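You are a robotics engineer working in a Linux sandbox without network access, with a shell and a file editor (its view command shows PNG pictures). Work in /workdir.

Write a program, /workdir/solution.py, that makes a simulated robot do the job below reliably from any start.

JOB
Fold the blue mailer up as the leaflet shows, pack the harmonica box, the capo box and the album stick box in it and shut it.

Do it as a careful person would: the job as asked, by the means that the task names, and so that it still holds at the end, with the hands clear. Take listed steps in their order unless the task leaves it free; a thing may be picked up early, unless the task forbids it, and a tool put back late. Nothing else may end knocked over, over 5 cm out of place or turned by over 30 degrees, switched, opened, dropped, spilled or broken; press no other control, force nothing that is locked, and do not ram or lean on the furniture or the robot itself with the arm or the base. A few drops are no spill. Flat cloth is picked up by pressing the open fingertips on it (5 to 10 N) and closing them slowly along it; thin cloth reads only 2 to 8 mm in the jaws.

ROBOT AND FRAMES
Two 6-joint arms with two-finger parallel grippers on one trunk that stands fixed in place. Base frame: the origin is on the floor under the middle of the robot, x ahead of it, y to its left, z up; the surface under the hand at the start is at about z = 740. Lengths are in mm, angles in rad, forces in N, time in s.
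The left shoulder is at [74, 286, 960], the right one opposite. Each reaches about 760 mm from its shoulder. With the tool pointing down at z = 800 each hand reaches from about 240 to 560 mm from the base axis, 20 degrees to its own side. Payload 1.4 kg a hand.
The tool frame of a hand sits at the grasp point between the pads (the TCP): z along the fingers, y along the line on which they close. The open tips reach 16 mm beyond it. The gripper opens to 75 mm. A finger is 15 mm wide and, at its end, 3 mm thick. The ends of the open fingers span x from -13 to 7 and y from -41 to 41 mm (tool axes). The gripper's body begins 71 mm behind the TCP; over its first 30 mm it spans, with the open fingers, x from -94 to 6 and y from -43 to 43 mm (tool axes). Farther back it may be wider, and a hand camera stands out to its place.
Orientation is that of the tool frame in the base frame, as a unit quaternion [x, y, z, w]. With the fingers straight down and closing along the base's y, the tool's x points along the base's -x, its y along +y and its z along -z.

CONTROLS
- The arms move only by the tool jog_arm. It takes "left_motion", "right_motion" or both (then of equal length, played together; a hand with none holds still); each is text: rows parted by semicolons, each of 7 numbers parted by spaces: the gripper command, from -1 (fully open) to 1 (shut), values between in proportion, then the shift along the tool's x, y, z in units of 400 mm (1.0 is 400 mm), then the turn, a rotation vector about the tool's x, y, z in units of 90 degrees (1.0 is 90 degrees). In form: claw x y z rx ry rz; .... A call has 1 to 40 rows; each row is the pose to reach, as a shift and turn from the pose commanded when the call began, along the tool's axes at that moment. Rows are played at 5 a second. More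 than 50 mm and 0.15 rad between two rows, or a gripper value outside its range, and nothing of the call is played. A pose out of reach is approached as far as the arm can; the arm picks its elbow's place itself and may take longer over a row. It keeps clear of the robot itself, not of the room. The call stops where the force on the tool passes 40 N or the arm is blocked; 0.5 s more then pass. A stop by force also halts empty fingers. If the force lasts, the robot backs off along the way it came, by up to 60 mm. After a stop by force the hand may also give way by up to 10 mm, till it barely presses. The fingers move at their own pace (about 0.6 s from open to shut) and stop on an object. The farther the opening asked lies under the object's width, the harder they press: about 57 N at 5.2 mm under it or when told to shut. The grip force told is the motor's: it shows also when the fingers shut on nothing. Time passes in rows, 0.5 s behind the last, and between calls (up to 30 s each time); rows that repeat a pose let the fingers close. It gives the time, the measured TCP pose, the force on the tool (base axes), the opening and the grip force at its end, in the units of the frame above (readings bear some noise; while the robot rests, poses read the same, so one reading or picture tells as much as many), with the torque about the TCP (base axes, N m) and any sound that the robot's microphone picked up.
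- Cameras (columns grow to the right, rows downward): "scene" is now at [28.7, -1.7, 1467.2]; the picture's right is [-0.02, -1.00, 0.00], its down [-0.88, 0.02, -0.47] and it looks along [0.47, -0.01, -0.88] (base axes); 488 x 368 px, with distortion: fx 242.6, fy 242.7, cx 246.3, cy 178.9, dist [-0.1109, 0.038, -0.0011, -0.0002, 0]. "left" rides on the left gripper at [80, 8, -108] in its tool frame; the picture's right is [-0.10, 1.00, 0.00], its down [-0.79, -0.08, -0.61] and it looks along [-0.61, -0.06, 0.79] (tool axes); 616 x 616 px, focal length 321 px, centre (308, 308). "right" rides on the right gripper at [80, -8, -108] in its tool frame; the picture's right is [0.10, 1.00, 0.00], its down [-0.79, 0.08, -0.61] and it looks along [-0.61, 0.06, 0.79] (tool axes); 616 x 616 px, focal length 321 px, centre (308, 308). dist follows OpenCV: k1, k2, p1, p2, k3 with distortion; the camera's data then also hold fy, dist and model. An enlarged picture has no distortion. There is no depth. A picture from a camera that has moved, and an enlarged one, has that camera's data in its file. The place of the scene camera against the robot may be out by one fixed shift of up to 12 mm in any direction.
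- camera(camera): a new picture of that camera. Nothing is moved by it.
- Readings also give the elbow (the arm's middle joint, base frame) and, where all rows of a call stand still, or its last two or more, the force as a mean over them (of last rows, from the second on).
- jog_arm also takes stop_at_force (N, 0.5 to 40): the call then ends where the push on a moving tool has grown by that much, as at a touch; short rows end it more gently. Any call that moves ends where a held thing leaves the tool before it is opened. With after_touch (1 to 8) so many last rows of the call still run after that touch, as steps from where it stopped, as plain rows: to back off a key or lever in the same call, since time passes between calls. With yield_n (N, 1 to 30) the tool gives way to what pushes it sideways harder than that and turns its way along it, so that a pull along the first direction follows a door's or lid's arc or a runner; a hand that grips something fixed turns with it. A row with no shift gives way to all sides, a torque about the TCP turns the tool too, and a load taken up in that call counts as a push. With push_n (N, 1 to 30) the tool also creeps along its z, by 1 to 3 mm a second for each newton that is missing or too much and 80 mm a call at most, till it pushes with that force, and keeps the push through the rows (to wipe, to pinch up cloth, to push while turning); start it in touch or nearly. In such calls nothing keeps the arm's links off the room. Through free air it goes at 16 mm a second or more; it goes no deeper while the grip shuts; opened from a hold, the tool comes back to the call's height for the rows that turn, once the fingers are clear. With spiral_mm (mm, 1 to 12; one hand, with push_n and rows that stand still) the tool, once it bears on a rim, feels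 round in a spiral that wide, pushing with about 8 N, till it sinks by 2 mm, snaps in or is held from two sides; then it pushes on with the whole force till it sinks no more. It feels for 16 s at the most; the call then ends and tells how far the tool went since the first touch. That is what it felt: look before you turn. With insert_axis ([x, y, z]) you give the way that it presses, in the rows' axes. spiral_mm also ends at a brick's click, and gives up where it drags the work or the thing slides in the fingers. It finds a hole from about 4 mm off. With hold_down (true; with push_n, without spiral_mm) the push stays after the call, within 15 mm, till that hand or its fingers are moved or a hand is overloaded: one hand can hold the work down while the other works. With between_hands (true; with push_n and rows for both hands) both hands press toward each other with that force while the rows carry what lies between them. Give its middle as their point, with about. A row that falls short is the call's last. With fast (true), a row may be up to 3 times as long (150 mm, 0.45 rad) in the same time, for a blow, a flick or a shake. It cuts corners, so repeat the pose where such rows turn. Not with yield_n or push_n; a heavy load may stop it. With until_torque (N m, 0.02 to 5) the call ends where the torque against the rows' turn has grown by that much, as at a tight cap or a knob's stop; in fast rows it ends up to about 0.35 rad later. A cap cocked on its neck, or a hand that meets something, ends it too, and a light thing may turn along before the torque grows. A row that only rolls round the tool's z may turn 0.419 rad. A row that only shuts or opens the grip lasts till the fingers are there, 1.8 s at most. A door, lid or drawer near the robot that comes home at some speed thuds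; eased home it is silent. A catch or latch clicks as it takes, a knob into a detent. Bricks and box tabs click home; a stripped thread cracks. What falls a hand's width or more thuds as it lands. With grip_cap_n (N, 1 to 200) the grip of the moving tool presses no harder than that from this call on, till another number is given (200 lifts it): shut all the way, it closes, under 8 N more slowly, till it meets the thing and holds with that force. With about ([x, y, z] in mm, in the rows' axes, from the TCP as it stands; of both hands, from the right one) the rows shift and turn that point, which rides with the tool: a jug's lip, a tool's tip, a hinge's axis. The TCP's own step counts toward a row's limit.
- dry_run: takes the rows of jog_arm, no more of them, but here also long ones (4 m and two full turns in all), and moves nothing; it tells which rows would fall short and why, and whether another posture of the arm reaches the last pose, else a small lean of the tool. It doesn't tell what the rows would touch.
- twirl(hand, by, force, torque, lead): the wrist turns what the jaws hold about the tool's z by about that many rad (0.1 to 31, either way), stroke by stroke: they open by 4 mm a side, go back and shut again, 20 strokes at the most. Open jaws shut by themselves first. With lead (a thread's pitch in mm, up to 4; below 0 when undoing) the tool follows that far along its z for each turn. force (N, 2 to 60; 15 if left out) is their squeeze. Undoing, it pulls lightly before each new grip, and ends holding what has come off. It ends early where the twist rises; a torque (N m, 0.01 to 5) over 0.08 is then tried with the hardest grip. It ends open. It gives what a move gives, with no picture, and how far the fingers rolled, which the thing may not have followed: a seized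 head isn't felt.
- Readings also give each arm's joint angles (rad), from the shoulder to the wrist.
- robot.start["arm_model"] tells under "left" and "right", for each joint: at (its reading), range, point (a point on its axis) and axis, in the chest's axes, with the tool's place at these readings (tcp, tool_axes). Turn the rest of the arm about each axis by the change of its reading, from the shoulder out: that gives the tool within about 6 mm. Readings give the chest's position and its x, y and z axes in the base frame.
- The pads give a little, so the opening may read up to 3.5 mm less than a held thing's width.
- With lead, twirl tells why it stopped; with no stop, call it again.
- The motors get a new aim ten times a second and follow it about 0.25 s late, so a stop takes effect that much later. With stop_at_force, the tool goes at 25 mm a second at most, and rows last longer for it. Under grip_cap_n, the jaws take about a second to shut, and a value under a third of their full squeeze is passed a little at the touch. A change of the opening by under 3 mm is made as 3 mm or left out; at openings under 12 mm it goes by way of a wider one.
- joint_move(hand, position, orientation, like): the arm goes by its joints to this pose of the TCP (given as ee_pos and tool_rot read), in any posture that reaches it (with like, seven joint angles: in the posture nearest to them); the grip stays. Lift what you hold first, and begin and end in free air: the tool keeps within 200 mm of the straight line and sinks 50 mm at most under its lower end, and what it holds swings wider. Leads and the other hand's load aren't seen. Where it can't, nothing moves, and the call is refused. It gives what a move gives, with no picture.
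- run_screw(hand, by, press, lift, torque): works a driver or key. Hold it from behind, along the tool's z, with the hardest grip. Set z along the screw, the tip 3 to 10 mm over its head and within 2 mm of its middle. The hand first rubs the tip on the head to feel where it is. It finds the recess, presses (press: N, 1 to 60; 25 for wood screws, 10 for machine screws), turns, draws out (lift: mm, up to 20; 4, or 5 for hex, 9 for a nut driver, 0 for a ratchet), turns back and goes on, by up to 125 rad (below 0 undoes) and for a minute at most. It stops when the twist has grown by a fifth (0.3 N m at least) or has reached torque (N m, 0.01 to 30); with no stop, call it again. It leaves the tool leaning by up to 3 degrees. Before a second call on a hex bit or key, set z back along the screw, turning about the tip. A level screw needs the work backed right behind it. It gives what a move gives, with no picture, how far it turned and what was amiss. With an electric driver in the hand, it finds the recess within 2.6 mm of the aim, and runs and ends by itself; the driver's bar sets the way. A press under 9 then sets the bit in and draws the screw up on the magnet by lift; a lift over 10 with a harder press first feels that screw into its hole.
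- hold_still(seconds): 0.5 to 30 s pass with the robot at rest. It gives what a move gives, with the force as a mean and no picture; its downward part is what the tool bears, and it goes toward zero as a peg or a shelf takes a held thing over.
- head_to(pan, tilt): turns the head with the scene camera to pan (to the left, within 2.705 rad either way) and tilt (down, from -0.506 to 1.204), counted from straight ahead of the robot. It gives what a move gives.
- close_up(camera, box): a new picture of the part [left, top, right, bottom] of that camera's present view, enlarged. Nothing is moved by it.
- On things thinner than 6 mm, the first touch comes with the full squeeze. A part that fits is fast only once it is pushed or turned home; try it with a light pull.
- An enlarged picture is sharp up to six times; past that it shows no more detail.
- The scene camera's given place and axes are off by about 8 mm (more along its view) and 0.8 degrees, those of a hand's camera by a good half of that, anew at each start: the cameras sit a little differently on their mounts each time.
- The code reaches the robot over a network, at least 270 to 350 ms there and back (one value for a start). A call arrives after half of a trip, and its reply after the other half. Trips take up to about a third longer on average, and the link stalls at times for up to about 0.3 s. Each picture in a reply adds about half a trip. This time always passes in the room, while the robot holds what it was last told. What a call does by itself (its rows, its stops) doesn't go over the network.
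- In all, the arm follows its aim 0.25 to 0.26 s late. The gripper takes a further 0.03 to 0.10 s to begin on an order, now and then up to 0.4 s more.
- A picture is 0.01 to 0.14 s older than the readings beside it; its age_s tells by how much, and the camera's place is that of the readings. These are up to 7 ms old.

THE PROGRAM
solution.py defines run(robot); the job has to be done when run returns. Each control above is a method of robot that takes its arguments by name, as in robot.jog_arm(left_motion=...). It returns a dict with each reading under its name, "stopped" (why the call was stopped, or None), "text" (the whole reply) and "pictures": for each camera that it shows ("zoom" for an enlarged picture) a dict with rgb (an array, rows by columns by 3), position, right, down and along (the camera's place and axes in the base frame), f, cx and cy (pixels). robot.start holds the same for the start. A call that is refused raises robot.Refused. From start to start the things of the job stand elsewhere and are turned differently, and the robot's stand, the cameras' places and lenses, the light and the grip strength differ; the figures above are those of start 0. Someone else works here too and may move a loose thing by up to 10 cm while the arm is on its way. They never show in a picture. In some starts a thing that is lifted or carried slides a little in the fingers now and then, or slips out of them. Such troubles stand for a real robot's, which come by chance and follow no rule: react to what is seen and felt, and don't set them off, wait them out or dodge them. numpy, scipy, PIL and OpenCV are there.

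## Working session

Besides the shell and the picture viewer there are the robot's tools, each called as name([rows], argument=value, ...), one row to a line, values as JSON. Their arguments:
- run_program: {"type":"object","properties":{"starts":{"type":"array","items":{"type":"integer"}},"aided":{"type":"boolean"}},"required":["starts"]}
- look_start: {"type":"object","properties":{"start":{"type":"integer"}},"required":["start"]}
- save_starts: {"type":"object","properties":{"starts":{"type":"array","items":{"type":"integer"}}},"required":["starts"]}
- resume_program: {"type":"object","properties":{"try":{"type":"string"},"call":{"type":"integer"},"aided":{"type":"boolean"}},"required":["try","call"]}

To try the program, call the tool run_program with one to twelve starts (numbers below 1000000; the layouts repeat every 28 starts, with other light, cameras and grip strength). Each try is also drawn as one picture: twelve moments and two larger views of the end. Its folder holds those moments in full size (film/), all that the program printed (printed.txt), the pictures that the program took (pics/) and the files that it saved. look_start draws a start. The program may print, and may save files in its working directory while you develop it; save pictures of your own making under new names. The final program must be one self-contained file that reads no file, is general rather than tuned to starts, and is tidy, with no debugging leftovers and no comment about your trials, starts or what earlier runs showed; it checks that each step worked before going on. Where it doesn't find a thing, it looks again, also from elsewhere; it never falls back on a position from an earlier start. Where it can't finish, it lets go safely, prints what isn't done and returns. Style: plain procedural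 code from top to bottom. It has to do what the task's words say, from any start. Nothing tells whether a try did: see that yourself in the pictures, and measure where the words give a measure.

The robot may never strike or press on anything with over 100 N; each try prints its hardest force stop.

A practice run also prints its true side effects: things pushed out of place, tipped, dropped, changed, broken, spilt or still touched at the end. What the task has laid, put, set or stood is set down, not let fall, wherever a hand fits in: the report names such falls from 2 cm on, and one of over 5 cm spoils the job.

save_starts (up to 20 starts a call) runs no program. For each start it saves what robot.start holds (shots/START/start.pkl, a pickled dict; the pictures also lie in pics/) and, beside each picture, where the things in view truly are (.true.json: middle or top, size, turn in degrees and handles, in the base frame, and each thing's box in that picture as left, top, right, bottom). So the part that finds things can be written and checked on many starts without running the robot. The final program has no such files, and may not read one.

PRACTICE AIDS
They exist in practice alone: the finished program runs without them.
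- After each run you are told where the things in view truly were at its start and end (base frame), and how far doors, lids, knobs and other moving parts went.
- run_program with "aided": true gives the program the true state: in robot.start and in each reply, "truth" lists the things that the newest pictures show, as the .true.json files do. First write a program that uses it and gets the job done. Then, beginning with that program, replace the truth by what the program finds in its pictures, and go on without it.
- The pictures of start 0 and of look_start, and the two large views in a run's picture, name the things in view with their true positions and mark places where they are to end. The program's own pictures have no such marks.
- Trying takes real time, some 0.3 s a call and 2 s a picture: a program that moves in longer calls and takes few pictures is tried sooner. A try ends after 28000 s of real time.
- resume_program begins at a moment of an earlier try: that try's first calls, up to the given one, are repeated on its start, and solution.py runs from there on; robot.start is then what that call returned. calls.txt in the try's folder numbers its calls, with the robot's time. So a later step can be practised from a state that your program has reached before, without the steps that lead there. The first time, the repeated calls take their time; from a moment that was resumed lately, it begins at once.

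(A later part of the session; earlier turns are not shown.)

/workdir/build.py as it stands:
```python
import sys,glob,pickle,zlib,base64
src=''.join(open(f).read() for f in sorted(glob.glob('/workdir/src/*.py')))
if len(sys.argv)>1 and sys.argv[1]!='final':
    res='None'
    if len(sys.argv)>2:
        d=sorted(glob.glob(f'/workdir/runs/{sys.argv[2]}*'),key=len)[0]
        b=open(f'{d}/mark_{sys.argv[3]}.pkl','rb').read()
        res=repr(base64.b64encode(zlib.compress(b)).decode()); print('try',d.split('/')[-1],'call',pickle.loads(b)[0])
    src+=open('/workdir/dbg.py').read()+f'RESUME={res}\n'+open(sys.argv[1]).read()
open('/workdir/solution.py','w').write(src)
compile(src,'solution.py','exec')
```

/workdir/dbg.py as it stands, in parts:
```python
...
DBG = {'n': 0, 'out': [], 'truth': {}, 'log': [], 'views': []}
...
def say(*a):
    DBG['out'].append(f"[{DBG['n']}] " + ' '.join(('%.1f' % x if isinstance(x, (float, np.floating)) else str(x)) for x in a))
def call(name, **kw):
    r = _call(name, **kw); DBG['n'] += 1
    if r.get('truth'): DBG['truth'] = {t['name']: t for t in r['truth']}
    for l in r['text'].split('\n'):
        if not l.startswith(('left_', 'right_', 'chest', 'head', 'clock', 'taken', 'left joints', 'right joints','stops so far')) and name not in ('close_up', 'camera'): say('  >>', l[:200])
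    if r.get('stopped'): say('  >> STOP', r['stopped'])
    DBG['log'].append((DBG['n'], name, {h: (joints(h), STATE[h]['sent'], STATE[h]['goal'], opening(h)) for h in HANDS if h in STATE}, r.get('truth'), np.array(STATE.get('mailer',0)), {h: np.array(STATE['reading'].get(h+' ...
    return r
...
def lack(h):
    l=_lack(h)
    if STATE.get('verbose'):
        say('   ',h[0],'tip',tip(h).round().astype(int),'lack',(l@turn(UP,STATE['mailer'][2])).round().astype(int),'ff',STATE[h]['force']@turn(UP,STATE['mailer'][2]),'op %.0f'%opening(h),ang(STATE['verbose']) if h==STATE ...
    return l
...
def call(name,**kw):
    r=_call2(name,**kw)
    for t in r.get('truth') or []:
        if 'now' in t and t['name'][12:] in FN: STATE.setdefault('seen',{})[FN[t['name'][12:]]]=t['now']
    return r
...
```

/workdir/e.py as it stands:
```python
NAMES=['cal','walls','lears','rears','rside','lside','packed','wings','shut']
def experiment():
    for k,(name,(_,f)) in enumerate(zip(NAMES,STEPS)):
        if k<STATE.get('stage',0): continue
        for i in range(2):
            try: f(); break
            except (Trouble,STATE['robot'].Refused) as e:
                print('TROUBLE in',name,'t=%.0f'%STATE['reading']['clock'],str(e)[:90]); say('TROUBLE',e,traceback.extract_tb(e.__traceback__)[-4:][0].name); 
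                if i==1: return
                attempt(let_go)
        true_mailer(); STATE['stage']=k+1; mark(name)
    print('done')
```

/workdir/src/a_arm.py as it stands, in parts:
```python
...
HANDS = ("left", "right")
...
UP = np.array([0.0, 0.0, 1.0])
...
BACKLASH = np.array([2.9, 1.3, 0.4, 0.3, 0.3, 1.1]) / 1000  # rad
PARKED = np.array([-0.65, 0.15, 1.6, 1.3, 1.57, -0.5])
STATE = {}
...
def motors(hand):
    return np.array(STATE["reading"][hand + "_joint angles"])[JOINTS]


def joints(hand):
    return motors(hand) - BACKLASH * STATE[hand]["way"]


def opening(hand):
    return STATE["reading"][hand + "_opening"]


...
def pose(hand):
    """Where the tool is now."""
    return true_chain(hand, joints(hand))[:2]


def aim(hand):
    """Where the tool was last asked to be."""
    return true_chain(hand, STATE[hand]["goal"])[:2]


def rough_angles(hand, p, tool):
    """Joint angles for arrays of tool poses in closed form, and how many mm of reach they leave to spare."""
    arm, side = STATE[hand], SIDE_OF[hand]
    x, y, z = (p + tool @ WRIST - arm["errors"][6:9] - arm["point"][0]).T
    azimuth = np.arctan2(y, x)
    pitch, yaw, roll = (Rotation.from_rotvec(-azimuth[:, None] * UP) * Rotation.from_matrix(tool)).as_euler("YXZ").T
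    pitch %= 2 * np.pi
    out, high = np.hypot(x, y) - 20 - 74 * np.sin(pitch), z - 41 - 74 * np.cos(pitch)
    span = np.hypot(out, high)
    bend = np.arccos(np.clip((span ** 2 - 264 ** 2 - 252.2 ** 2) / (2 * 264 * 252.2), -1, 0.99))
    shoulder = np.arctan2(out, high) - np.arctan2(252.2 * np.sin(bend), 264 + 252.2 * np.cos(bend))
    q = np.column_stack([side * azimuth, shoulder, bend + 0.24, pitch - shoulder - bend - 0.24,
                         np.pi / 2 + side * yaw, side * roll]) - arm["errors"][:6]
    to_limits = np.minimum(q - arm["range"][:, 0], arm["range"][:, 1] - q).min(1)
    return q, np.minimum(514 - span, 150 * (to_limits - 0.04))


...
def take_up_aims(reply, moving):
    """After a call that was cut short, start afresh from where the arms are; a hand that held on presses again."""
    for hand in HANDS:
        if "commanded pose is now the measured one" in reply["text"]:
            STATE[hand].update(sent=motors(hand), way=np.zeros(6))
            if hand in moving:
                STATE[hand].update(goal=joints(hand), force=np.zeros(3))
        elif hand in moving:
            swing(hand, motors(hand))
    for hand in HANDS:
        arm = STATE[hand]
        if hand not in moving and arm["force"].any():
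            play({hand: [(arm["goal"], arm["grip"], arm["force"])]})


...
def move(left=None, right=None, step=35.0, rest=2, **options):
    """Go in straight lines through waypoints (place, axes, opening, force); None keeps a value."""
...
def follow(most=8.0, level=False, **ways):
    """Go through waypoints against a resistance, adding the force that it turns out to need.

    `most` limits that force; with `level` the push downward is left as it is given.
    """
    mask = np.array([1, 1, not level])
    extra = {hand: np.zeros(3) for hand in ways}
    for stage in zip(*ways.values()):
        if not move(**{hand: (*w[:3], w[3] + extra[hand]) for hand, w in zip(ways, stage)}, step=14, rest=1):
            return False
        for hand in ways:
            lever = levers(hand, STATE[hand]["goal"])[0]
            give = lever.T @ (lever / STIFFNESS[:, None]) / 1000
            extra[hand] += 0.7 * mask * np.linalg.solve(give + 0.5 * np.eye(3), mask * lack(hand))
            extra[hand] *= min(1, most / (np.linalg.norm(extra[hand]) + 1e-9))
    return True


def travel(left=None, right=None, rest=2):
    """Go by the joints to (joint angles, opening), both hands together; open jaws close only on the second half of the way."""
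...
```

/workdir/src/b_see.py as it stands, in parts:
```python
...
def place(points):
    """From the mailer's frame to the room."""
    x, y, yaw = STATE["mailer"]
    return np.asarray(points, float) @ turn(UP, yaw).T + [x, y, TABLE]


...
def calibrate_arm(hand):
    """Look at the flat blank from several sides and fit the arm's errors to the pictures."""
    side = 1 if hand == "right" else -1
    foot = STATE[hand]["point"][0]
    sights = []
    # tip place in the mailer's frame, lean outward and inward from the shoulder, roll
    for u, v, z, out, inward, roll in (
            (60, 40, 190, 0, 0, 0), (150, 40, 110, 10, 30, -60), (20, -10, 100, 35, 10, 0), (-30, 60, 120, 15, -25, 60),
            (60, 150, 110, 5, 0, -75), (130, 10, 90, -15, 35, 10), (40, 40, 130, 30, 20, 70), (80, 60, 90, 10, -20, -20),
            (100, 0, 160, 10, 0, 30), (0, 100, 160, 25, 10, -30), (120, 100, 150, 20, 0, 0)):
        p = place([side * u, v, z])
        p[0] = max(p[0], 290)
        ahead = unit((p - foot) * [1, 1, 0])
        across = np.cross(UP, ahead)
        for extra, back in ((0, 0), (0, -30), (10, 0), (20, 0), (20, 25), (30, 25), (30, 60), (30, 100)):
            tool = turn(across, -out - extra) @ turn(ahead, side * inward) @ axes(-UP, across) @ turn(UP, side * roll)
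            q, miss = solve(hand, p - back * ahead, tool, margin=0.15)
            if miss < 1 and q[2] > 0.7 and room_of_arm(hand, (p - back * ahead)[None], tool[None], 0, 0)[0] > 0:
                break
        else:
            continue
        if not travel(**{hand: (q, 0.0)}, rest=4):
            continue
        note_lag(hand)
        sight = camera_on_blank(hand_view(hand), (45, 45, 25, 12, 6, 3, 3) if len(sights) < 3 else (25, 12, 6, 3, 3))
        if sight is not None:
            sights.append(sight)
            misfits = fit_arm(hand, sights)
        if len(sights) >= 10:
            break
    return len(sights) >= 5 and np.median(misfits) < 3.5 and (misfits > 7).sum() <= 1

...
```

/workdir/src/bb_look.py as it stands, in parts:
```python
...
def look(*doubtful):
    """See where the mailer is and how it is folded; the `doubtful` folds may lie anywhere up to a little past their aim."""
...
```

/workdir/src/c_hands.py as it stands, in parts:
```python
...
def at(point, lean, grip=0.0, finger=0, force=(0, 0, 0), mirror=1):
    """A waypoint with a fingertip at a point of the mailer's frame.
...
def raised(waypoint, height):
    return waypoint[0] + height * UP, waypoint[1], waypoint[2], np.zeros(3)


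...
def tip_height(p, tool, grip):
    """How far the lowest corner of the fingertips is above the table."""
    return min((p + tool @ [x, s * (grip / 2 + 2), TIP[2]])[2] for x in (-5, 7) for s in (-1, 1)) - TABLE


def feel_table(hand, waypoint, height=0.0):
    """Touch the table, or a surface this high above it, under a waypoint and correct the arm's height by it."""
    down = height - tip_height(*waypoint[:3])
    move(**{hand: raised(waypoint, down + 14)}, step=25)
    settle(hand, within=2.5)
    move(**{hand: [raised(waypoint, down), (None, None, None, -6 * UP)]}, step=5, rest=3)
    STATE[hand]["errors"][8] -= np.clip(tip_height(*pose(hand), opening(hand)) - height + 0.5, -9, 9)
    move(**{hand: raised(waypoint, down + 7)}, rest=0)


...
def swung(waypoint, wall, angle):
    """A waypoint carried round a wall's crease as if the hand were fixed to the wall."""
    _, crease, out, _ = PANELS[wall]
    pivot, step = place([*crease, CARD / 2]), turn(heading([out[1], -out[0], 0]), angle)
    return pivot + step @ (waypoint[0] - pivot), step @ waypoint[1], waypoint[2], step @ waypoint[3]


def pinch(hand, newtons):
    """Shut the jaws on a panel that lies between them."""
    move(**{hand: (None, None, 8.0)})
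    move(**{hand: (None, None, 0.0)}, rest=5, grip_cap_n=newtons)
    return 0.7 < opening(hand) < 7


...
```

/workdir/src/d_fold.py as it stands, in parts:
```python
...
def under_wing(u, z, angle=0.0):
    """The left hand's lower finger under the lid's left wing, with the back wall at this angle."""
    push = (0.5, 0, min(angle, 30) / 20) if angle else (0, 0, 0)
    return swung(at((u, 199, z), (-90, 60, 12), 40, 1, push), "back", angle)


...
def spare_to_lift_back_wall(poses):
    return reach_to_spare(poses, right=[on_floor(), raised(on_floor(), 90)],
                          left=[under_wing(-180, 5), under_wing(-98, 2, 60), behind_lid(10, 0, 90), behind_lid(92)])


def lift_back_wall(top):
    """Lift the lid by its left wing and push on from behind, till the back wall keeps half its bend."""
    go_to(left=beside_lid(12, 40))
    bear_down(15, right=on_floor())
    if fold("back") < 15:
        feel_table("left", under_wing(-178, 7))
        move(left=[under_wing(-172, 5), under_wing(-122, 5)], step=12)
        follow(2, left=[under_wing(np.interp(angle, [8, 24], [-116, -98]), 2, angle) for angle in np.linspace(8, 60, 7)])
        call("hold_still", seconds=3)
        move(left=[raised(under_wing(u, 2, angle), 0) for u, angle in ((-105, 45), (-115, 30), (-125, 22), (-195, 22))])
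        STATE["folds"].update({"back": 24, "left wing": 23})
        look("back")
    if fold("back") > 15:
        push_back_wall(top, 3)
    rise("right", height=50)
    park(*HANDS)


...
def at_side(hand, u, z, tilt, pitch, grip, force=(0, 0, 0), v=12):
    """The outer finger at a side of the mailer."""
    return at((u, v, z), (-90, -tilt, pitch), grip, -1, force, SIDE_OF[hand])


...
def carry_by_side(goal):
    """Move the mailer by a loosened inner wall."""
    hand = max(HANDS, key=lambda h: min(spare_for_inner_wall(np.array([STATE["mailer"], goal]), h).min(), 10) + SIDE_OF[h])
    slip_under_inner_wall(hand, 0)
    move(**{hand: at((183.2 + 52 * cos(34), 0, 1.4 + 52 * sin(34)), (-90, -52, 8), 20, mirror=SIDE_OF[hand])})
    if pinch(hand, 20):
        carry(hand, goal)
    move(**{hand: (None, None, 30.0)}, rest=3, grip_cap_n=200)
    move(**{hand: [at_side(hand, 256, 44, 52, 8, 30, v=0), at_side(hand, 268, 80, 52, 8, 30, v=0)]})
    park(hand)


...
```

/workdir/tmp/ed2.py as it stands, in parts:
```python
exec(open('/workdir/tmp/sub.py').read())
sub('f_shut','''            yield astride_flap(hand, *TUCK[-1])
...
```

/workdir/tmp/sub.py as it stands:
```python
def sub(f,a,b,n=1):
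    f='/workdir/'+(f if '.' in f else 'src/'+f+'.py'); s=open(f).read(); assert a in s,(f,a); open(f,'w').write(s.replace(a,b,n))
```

```bash
cd /workdir && python3 - <<'E'
exec(open('/workdir/tmp/sub.py').read())
sub('a_arm','''    """After a call that was cut short, start afresh from where the arms are; a hand that held on presses again."""
    for hand in HANDS:
        if "commanded pose is now the measured one" in reply["text"]:
            STATE[hand].update(sent=motors(hand), way=np.zeros(6))
            if hand in moving:
                STATE[hand].update(goal=joints(hand), force=np.zeros(3))
''','''    """After a call that was cut short, start afresh from where the arms are; a hand that held on presses again.

    A hand that had all but arrived keeps its goal.
    """
    for hand in HANDS:
        if "commanded pose is now the measured one" in reply["text"]:
            STATE[hand].update(sent=motors(hand), way=np.zeros(6))
            if hand in moving:
                STATE[hand]["force"] = np.zeros(3)
                if np.linalg.norm(lack(hand)) > ARRIVED:
                    STATE[hand]["goal"] = joints(hand)
''')
sub('a_arm','''PARKED = ''','''ARRIVED = 22.0  # mm from its goal within which a hand that was stopped has gone far enough
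PARKED = ''')
sub('a_arm','''        if not move(**{hand: (*w[:3], w[3] + extra[hand]) for hand, w in zip(ways, stage)}, step=14, rest=1):
            return False
''','''        stopped = not move(**{hand: (*w[:3], w[3] + extra[hand]) for hand, w in zip(ways, stage)}, step=14, rest=1)
        if stopped and any(np.linalg.norm(aim(hand)[0] - w[0]) > ARRIVED / 2 for hand, w in zip(ways, stage)):
            return False
''')
sub('a_arm','''    return q, np.minimum(514 - span, 150 * (to_limits - 0.04))''','''    longest = 514 - max(150 * arm["errors"][3] - 8, 0)  # an arm whose wrist hangs far off its readings stretches less
    return q, np.minimum(longest - span, 150 * (to_limits - 0.04))''')
sub('c_hands','''    STATE[hand]["errors"][8] -= np.clip(tip_height(*pose(hand), opening(hand)) - height + 0.5, -9, 9)''','''    give = 0.5 + 0.2 * max(STATE["reading"][hand + "_ft_force"][2] - 10, 0)
    STATE[hand]["errors"][8] -= np.clip(tip_height(*pose(hand), opening(hand)) - height + give, -9, 9)''')
sub('b_see','''    # tip place in the mailer's frame, lean outward and inward from the shoulder, roll
    for u, v, z, out, inward, roll in (
            (60, 40, 190, 0, 0, 0), (150, 40, 110, 10, 30, -60), (20, -10, 100, 35, 10, 0), (-30, 60, 120, 15, -25, 60),
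            (60, 150, 110, 5, 0, -75), (130, 10, 90, -15, 35, 10), (40, 40, 130, 30, 20, 70), (80, 60, 90, 10, -20, -20),
            (100, 0, 160, 10, 0, 30), (0, 100, 160, 25, 10, -30), (120, 100, 150, 20, 0, 0)):
        p = place([side * u, v, z])
        p[0] = max(p[0], 290)
''','''    # tip place in the mailer's frame, most distance from the shoulder, lean outward and inward from it, roll
    for u, v, z, farthest, out, inward, roll in (
            (60, 40, 190, 700, 0, 0, 0), (150, 40, 110, 700, 10, 30, -60), (20, -10, 100, 400, 35, 10, 0),
            (-30, 60, 120, 700, 15, -25, 60), (60, 150, 110, 700, 5, 0, -75), (130, 10, 90, 700, -15, 35, 10),
            (40, 40, 130, 700, 30, 20, 70), (80, 60, 90, 400, 10, -20, -20), (100, 0, 160, 350, 10, 0, 30),
            (0, 100, 160, 700, 25, 10, -30), (120, 100, 150, 700, 20, 0, 0)):
        p = place([side * u, v, z])
        p[:2] = foot[:2] + (p - foot)[:2] * min(farthest / np.linalg.norm((p - foot)[:2]), 1)
        p[0] = max(p[0], 290)
''')
sub('b_see','''        if not travel(**{hand: (q, 0.0)}, rest=4):
            continue
''','''        travel(**{hand: (q, 0.0)}, rest=4)
''')
sub('d_fold','''    push = (0.5, 0, min(angle, 30) / 20) if angle else (0, 0, 0)
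    return swung(at((u, 199, z), (-90, 60, 12), 40, 1, push), "back", angle)
''','''    return swung(at((u, 199, z), (-90, 60, 12), 40, 1), "back", angle)


def on_left_wing(angle, grip=0.0, newtons=0.0):
    """The left hand's jaws round that wing, with the back wall at this angle."""
    return swung(at((-114, 199, 14), (-90, 60, 12), grip, 0, newtons * UP), "back", angle)
''')
sub('d_fold','''under_wing(-98, 2, 60), behind_lid''','''on_left_wing(60), behind_lid''')
sub('d_fold','''        follow(2, left=[under_wing(np.interp(angle, [8, 24], [-116, -98]), 2, angle) for angle in np.linspace(8, 60, 7)])
        call("hold_still", seconds=3)
        move(left=[raised(under_wing(u, 2, angle), 0) for u, angle in ((-105, 45), (-115, 30), (-125, 22), (-195, 22))])
        STATE["folds"].update({"back": 24, "left wing": 23})
        look("back")
''','''        move(left=on_left_wing(0, 18))
        angle = 0
        if pinch("left", 30):
            follow(2, left=[on_left_wing(angle, 0, min(angle / 20, 1.5)) for angle in np.linspace(10, 60, 6)])
            call("hold_still", seconds=3)
            angle = 27
            move(left=[on_left_wing(45, 0, 1), on_left_wing(angle)])
        move(left=on_left_wing(angle, 30), rest=3, grip_cap_n=200)
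        move(left=[under_wing(u, 2, max(angle - 3, 2)) for u in (-135, -195)])
        STATE["folds"].update({"back": angle, "left wing": 18})
        look("back")
''')
sub('d_fold','''    move(**{hand: [at_side(hand, 256, 44, 52, 8, 30, v=0), at_side(hand, 268, 80, 52, 8, 30, v=0)]})''','''    move(**{hand: [at_side(hand, u, z, 52, 8, 30, v=0) for u, z in ((267, 20), (275, 70))]})''')
E
cat >> dbg.py <<'E'

_feel=feel_table
def feel_table(hand,*a,**k):
    b=STATE[hand]['errors'][8]; _feel(hand,*a,**k); say('feel',hand,b-STATE[hand]['errors'][8])
_fa=fit_arm
def fit_arm(hand,sights):
    r=_fa(hand,sights); DBG['fa']=(hand,r); return r
_ca=calibrate_arm
def calibrate_arm(hand):
    r=_ca(hand); say('cal',hand,r,DBG.get('fa',(0,0))[1],np.degrees(STATE[hand]['errors'][:6]),STATE[hand]['errors'][6:9]); return r
E
python3 build.py e.py && awk 'length>130' src/*.py; cat tmp/mk5.py | head -50; cat tmp/sum.py
```

```text
# planned poses (mock) for the marks of given runs
import sys; exec(open('/workdir/tmp/mk.py').read().split('def job')[0])
import glob,os,pickle
from chk import loadmark,start
def job(run):
    j=G['joints']; G['joints']=G['motors']=lambda h:np.array(STATE['reading'][h+'_joint angles'])[JOINTS]
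    start(int(run.split('start')[1])%28); loadmark(run,'cal'); G['joints']=G['motors']=j
    m=STATE['mailer']; reset(m[0],m[1],m[2]+90); STATE.pop('holder',None); OUT.clear()
    try:
        G['fold_walls']()
        for h in HANDS: G['fold_ears'](h)
        for h in HANDS[::-1]: G['lock_side'](h)
    except Trouble as e: OUT.append('   TROUBLE '+str(e))
    return run+' '+' '.join(o.strip() for o in OUT if 'hold_with' in o or not o.strip().startswith('['))
from multiprocessing import Pool
with Pool(2) as p:
    for r in p.imap(job,[os.path.basename(d) for d in sorted(glob.glob('/workdir/runs/%s*'%sys.argv[1])) if os.path.exists(d+'/mark_cal.pkl')]): print(r,flush=True)
import sys,re,glob
for d in sorted(glob.glob(f'/workdir/runs/{sys.argv[1]}_start*'),key=lambda d:int(d.split('start')[-1])):
    if len(sys.argv)>2 and int(d.split('start')[-1]) not in eval(sys.argv[2]): continue
    try: L=open(d+'/out.txt').read().split('\n')
    except Exception: print(d,'no log'); continue
    o=[]
    AB={'slide_flat':'S','loosen':'f','lift_back_wall':'LB','raise_back_wall':'RB','carry_by_side':'CS','raise_front_wall':'RF','take_hold':'h','fold_ear':'e','right_back_wall':'rb','raise_side':'rs','roll_side':'ROLL','carry':'c','fold_wing':'W','fold_flap':'FL','shut_lid':'LID','pick_box':'pick','place_box':'put','flatten_wing':'fw','sight_box':'s','unpacked':'u','see_lid':'see'}
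    for l in L:
        n=l[1:l.find(']')]
        if m:=re.search(r'== (\w+) ?([a-z ]*)',l): o.append(AB[m[1]]+(''.join(w[0] for w in m[2].split()[:-1] if w!='t') if m[1] in('loosen','fold_ear') else ''))
        elif 'STOP' in l: pass
        elif 'stopped in' in l and 'held thing left' not in l: o.append('!'+('blk' if 'blocked' in l else re.search(r'(\d+) N',l)[1]+'N' if ' N' in l else l[40:70])+'@'+n)
        elif 'out of reach' in l: o.append('!'+('meet' if 'meet' in l else 'reach')+'@'+n)
        elif 'TROUBLE' in l: o.append('['+l[:90]+']')
        elif 'heard' in l and 'click' not in l: o.append('!'+l[12:50])
        elif (m:=re.search(r'look q=([\d.]+)',l)) and float(m[1])>2.5: o.append('q%s'%m[1])
        elif m:=re.search(r'MISS (\d+)',l): o.append('miss'+m[1])
        if m:=re.search(r'end see_lid ([\d.]+)',l): o.append(m[1])
        if 'end pick_box False' in l or 'end roll_side False' in l: o.append('FAIL')
    print(d.split('/')[-1][4:],' '.join(o))
```

```bash
cd /workdir && ls runs | tail -20 && wc -l solution.py src/*.py && python3 -c "import ast;ast.parse(open('solution.py').read());print('ok')"
```

```text
072_start55
073_start49
074_start112
074_start115
074_start117
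074_start118
074_start124
074_start137
074_start138
074_start141
074_start142
074_start148
074_start151
074_start154
075_start115
075_start117
075_start137
075_start151
076_start25
076_start3
  2483 solution.py
   401 src/a_arm.py
    50 src/ab_card.py
   347 src/b_see.py
   197 src/bb_look.py
   210 src/c_hands.py
    86 src/cc_plan.py
   406 src/d_fold.py
   207 src/e_pack.py
   170 src/f_shut.py
   223 src/g_main.py
  4780 total
ok
```

```bash
cd /workdir && python3 build.py e.py && python3 - <<'E'
import ast,builtins,sys
src=open('solution.py').read()
t=ast.parse(src)
import symtable
g=set(dir(builtins))
st=symtable.symtable(src,'s','exec')
g|={s.get_name() for s in st.get_symbols() if s.is_assigned() or s.is_imported() or s.is_namespace()}
def walk(x):
    for s in x.get_symbols():
        if s.is_global() and s.is_referenced() and s.get_name() not in g: print('undefined',x.get_name(),s.get_name())
    for c in x.get_children(): walk(c)
walk(st)
E
cat e.py | head -80
```

```text
NAMES=['cal','walls','lears','rears','rside','lside','packed','wings','shut']
def experiment():
    for k,(name,(_,f)) in enumerate(zip(NAMES,STEPS)):
        if k<STATE.get('stage',0): continue
        for i in range(2):
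            try: f(); break
            except (Trouble,STATE['robot'].Refused) as e:
                print('TROUBLE in',name,'t=%.0f'%STATE['reading']['clock'],str(e)[:90]); say('TROUBLE',e,traceback.extract_tb(e.__traceback__)[-4:][0].name); 
                if i==1: return
                attempt(let_go)
        true_mailer(); STATE['stage']=k+1; mark(name)
    print('done')
```

run_program(starts=[115,117,137,172,175,177,178,181,184,187,190,179], aided=true)

```text
start 115: the program ran to its end; ended at 1888 s after 859 calls; force stops 0; side effects: none; picture: runs/077_start115/film.png
truly, at the start (base frame, mm): blue mailer middle [303.0, 217.0, 741.0], turned -84.0 degrees; harmonica box middle [395.0, -142.0, 756.0], turned -33.0 degrees; blue mailer inside top [307.0, 218.0, 743.0], turned -84.0 degrees; capo box middle [356.0, -202.0, 756.0], turned -33.0 degrees; album stick box middle [317.0, -262.0, 756.0], turned -33.0 degrees; order board middle [356.0, -202.0, 744.0], turned -33.0 degrees; blue mailer right outer wall middle [319.0, 78.0, 741.0], turned to -0.0 degrees (shut 90.0, open 0.0); blue mailer right inner wall middle [328.0, 0.0, 741.0], turned to 0.0 degrees (shut 90.0, open 0.0); blue mailer right wall top middle [324.0, 39.0, 741.0], turned to 0.0 degrees (shut 90.0, open 0.0); blue mailer right front ear middle [224.0, 81.0, 741.0], turned to -0.0 degrees (shut 90.0, open 0.0); blue mailer right back ear middle [411.0, 102.0, 741.0], turned to 0.0 degrees (shut 90.0, open 0.0); blue mailer front wall middle [209.0, 207.0, 741.0], turned to 0.0 degrees (shut 90.0, open 0.0); blue mailer back wall middle [398.0, 228.0, 741.0], turned to -0.0 degrees (shut 90.0, open 0.0); blue mailer right lid wing middle [505.0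, 120.0, 741.0], turned to 0.0 degrees (shut 90.0, open 0.0); blue mailer lid middle [492.0, 239.0, 741.0], turned to -0.0 degrees (shut 90.0, open 0.0); blue mailer left outer wall middle [287.0, 357.0, 741.0], turned to -0.0 degrees (shut 90.0, open 0.0)
truly, at the end (base frame, mm): blue mailer middle [431.0, 176.0, 741.0], turned -84.0 degrees; blue mailer inside top [435.0, 176.0, 743.0], turned -84.0 degrees; blue mailer left wall top middle [420.0, 276.0, 814.0], turned to 90.4 degrees (shut 90.0, open 0.0); blue mailer left front ear middle [387.0, 272.0, 777.0], turned to 89.5 degrees (shut 90.0, open 0.0); blue mailer left outer wall middle [420.0, 279.0, 778.0], turned to 89.6 degrees (shut 90.0, open 0.0); blue mailer left inner wall middle [420.0, 272.0, 779.0], turned to 89.0 degrees (shut 90.0, open 0.0); blue mailer left lid wing middle [423.0, 266.0, 785.0], turned to 92.9 degrees (shut 90.0, open 0.0); blue mailer left back ear middle [452.0, 279.0, 776.0], turned to 89.5 degrees (shut 90.0, open 0.0); purple mini plug middle [442.0, 707.0, 754.0], turned 90.0 degrees; blue mailer lid middle [431.0, 176.0, 812.0], turned to 91.3 degrees (shut 90.0, open 0.0); blue mailer front wall middle [372.0, 170.0, 778.0], turned to 89.3 degrees (shut 90.0, open 0.0); blue mailer tuck flap middle [375.0, 170.0, 777.0], turned to 88.4 degrees (shut 90.0, open 0.0); order board middle [356.0, -202.0, 744.0], turned -33.0 degrees; blue mailer back wall middle [489.0, 182.0, 778.0], turned to 91.0 degrees (shut 90.0, open 0.0)
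truly, parts that move: blue mailer right outer wall turns from 90 (shut) to 0 (open) degrees: -0 at the start, -0 to 90.7 on the way, 89.6 at the end; blue mailer right inner wall turns from 90 (shut) to 0 (open) degrees: 0 at the start, 0 to 125.4 on the way, 90.6 at the end; blue mailer right wall top turns from 90 (shut) to 0 (open) degrees: 0 at the start, -2.6 to 89.8 on the way, 88.9 at the end; blue mailer right front ear turns from 90 (shut) to 0 (open) degrees: -0 at the start, -5 to 146.9 on the way, 89.5 at the end; blue mailer right back ear turns from 90 (shut) to 0 (open) degrees: 0 at the start, -24.4 to 144.5 on the way, 89.5 at the end; blue mailer front wall turns from 90 (shut) to 0 (open) degrees: 0 at the start, 0 to 137.3 on the way, 89.3 at the end; blue mailer back wall turns from 90 (shut) to 0 (open) degrees: -0 at the start, -0.1 to 146.6 on the way, 91 at the end; blue mailer right lid wing turns from 90 (shut) to 0 (open) degrees: 0 at the start, -0.6 to 156.3 on the way, 92.9 at the end
done

start 117: the program ran to its end; ended at 2038 s after 931 calls; force stops 1, the hardest at 40 N; side effects: none; picture: runs/077_start117/film.png
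truly, at the start (base frame, mm): blue mailer middle [313.0, 104.0, 741.0], turned -122.0 degrees; harmonica box middle [246.0, -402.0, 756.0], turned 124.0 degrees; blue mailer inside top [316.0, 102.0, 743.0], turned -122.0 degrees; capo box middle [306.0, -362.0, 756.0], turned 124.0 degrees; album stick box middle [366.0, -322.0, 756.0], turned 124.0 degrees; blue mailer right outer wall middle [239.0, -15.0, 741.0], turned to -0.0 degrees (shut 90.0, open 0.0); blue mailer right wall top middle [218.0, -49.0, 741.0], turned to 0.0 degrees (shut 90.0, open 0.0); blue mailer right back ear middle [326.0, -53.0, 741.0], turned to 0.0 degrees (shut 90.0, open 0.0); blue mailer right inner wall middle [197.0, -83.0, 741.0], turned to 0.0 degrees (shut 90.0, open 0.0); blue mailer right front ear middle [166.0, 46.0, 741.0], turned to -0.0 degrees (shut 90.0, open 0.0); blue mailer back wall middle [394.0, 53.0, 741.0], turned to -0.0 degrees (shut 90.0, open 0.0); blue mailer right lid wing middle [411.0, -97.0, 741.0], turned to 0.0 degrees (shut 90.0, open 0.0); blue mailer front wall middle [232.0, 154.0, 741.0], turned to 0.0 degrees (shut 90.0, open 0.0); order board middle [306.0, -362.0, 744.0], turned 124.0 degrees; blue mailer lid middle [474.0, 4.0, 741.0], turned to -0.0 degrees (shut 90.0, open 0.0); blue mailer left back ear middle [459.0, 162.0, 741.0], turned to 0.0 degrees (shut 90.0, open 0.0)
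truly, at the end (base frame, mm): blue mailer middle [433.0, 282.0, 741.0], turned -83.0 degrees; harmonica box middle [467.0, 296.0, 751.0], turned -79.0 degrees; capo box middle [412.0, 316.0, 751.0], turned -82.0 degrees; album stick box middle [426.0, 238.0, 751.0], turned -82.0 degrees; blue mailer left wall top middle [420.0, 382.0, 815.0], turned to 89.8 degrees (shut 90.0, open 0.0); order board middle [306.0, -362.0, 744.0], turned 124.0 degrees; blue mailer left outer wall middle [420.0, 385.0, 778.0], turned to 89.6 degrees (shut 90.0, open 0.0); blue mailer left lid wing middle [423.0, 373.0, 785.0], turned to 92.4 degrees (shut 90.0, open 0.0); blue mailer left inner wall middle [421.0, 378.0, 779.0], turned to 89.6 degrees (shut 90.0, open 0.0); purple mini plug middle [442.0, 557.0, 754.0], turned 90.0 degrees; red mini plug middle [442.0, 589.0, 754.0], turned 90.0 degrees; green mini plug middle [442.0, 621.0, 754.0], turned 90.0 degrees; blue mailer lid middle [434.0, 282.0, 812.0], turned to 91.3 degrees (shut 90.0, open 0.0); blue mailer front wall middle [374.0, 275.0, 778.0], turned to 89.3 degrees (shut 90.0, open 0.0); blue mailer tuck flap middle [377.0, 275.0, 777.0], turned to 88.4 degrees (shut 90.0, open 0.0); blue mailer back wall middle [491.0, 290.0, 778.0], turned to 91.0 degrees (shut 90.0, open 0.0)
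truly, parts that move: blue mailer right outer wall turns from 90 (shut) to 0 (open) degrees: -0 at the start, -0 to 90.4 on the way, 89.6 at the end; blue mailer right wall top turns from 90 (shut) to 0 (open) degrees: 0 at the start, -2 to 90.6 on the way, 89.8 at the end; blue mailer right back ear turns from 90 (shut) to 0 (open) degrees: 0 at the start, -24.5 to 145.4 on the way, 89.5 at the end; blue mailer right inner wall turns from 90 (shut) to 0 (open) degrees: 0 at the start, 0 to 135.8 on the way, 89.6 at the end; blue mailer right front ear turns from 90 (shut) to 0 (open) degrees: -0 at the start, -7.5 to 149.8 on the way, 89.5 at the end; blue mailer back wall turns from 90 (shut) to 0 (open) degrees: -0 at the start, -0.9 to 146.6 on the way, 91 at the end; blue mailer right lid wing turns from 90 (shut) to 0 (open) degrees: 0 at the start, -0.6 to 167.7 on the way, 98.9 at the end; blue mailer front wall turns from 90 (shut) to 0 (open) degrees: 0 at the start, 0 to 138.7 on the way, 89.3 at the end
done

start 137: the program ran to its end; ended at 2356 s after 1075 calls; force stops 0; side effects: none; picture: runs/077_start137/film.png
truly, at the start (base frame, mm): blue mailer middle [311.0, 284.0, 741.0], turned -73.0 degrees; harmonica box middle [272.0, -109.0, 756.0], turned 64.0 degrees; blue mailer inside top [315.0, 285.0, 743.0], turned -73.0 degrees; capo box middle [336.0, -141.0, 756.0], turned 64.0 degrees; album stick box middle [401.0, -172.0, 756.0], turned 64.0 degrees; order board middle [336.0, -141.0, 744.0], turned 64.0 degrees; blue mailer right inner wall middle [374.0, 74.0, 741.0], turned to 0.0 degrees (shut 90.0, open 0.0); blue mailer front wall middle [220.0, 257.0, 741.0], turned to 0.0 degrees (shut 90.0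, open 0.0); blue mailer right wall top middle [363.0, 112.0, 741.0], turned to 0.0 degrees (shut 90.0, open 0.0); blue mailer back wall middle [403.0, 311.0, 741.0], turned to -0.0 degrees (shut 90.0, open 0.0); blue mailer right outer wall middle [351.0, 150.0, 741.0], turned to -0.0 degrees (shut 90.0, open 0.0); blue mailer right front ear middle [257.0, 136.0, 741.0], turned to -0.0 degrees (shut 90.0, open 0.0); blue mailer right back ear middle [438.0, 190.0, 741.0], turned to 0.0 degrees (shut 90.0, open 0.0); blue mailer left outer wall middle [271.0, 418.0, 741.0], turned to -0.0 degrees (shut 90.0, open 0.0); blue mailer left front ear middle [185.0, 378.0, 741.0], turned to -0.0 degrees (shut 90.0, open 0.0); blue mailer left back ear middle [365.0, 432.0, 741.0], turned to 0.0 degrees (shut 90.0, open 0.0)
truly, at the end (base frame, mm): blue mailer middle [423.0, 316.0, 741.0], turned -89.0 degrees; blue mailer inside top [427.0, 316.0, 743.0], turned -89.0 degrees; blue mailer left wall top middle [421.0, 416.0, 815.0], turned to 87.4 degrees (shut 90.0, open 0.0); blue mailer left front ear middle [388.0, 416.0, 777.0], turned to 89.5 degrees (shut 90.0, open 0.0); blue mailer left lid wing middle [423.0, 407.0, 785.0], turned to 92.2 degrees (shut 90.0, open 0.0); blue mailer left outer wall middle [421.0, 420.0, 778.0], turned to 89.6 degrees (shut 90.0, open 0.0); blue mailer left inner wall middle [421.0, 413.0, 779.0], turned to 92.0 degrees (shut 90.0, open 0.0); blue mailer left back ear middle [453.0, 417.0, 776.0], turned to 89.5 degrees (shut 90.0, open 0.0); blue mailer lid middle [423.0, 316.0, 812.0], turned to 91.3 degrees (shut 90.0, open 0.0); blue mailer front wall middle [363.0, 315.0, 778.0], turned to 89.3 degrees (shut 90.0, open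 0.0); blue mailer tuck flap middle [366.0, 315.0, 777.0], turned to 88.4 degrees (shut 90.0, open 0.0); blue mailer back wall middle [481.0, 317.0, 778.0], turned to 91.0 degrees (shut 90.0, open 0.0); blue mailer right wall top middle [425.0, 216.0, 815.0], turned to 89.0 degrees (shut 90.0, open 0.0); blue mailer right lid wing middle [426.0, 227.0, 785.0], turned to 96.4 degrees (shut 90.0, open 0.0); blue mailer right front ear middle [392.0, 215.0, 777.0], turned to 89.5 degrees (shut 90.0, open 0.0); blue mailer right outer wall middle [425.0, 213.0, 778.0], turned to 89.6 degrees (shut 90.0, open 0.0)
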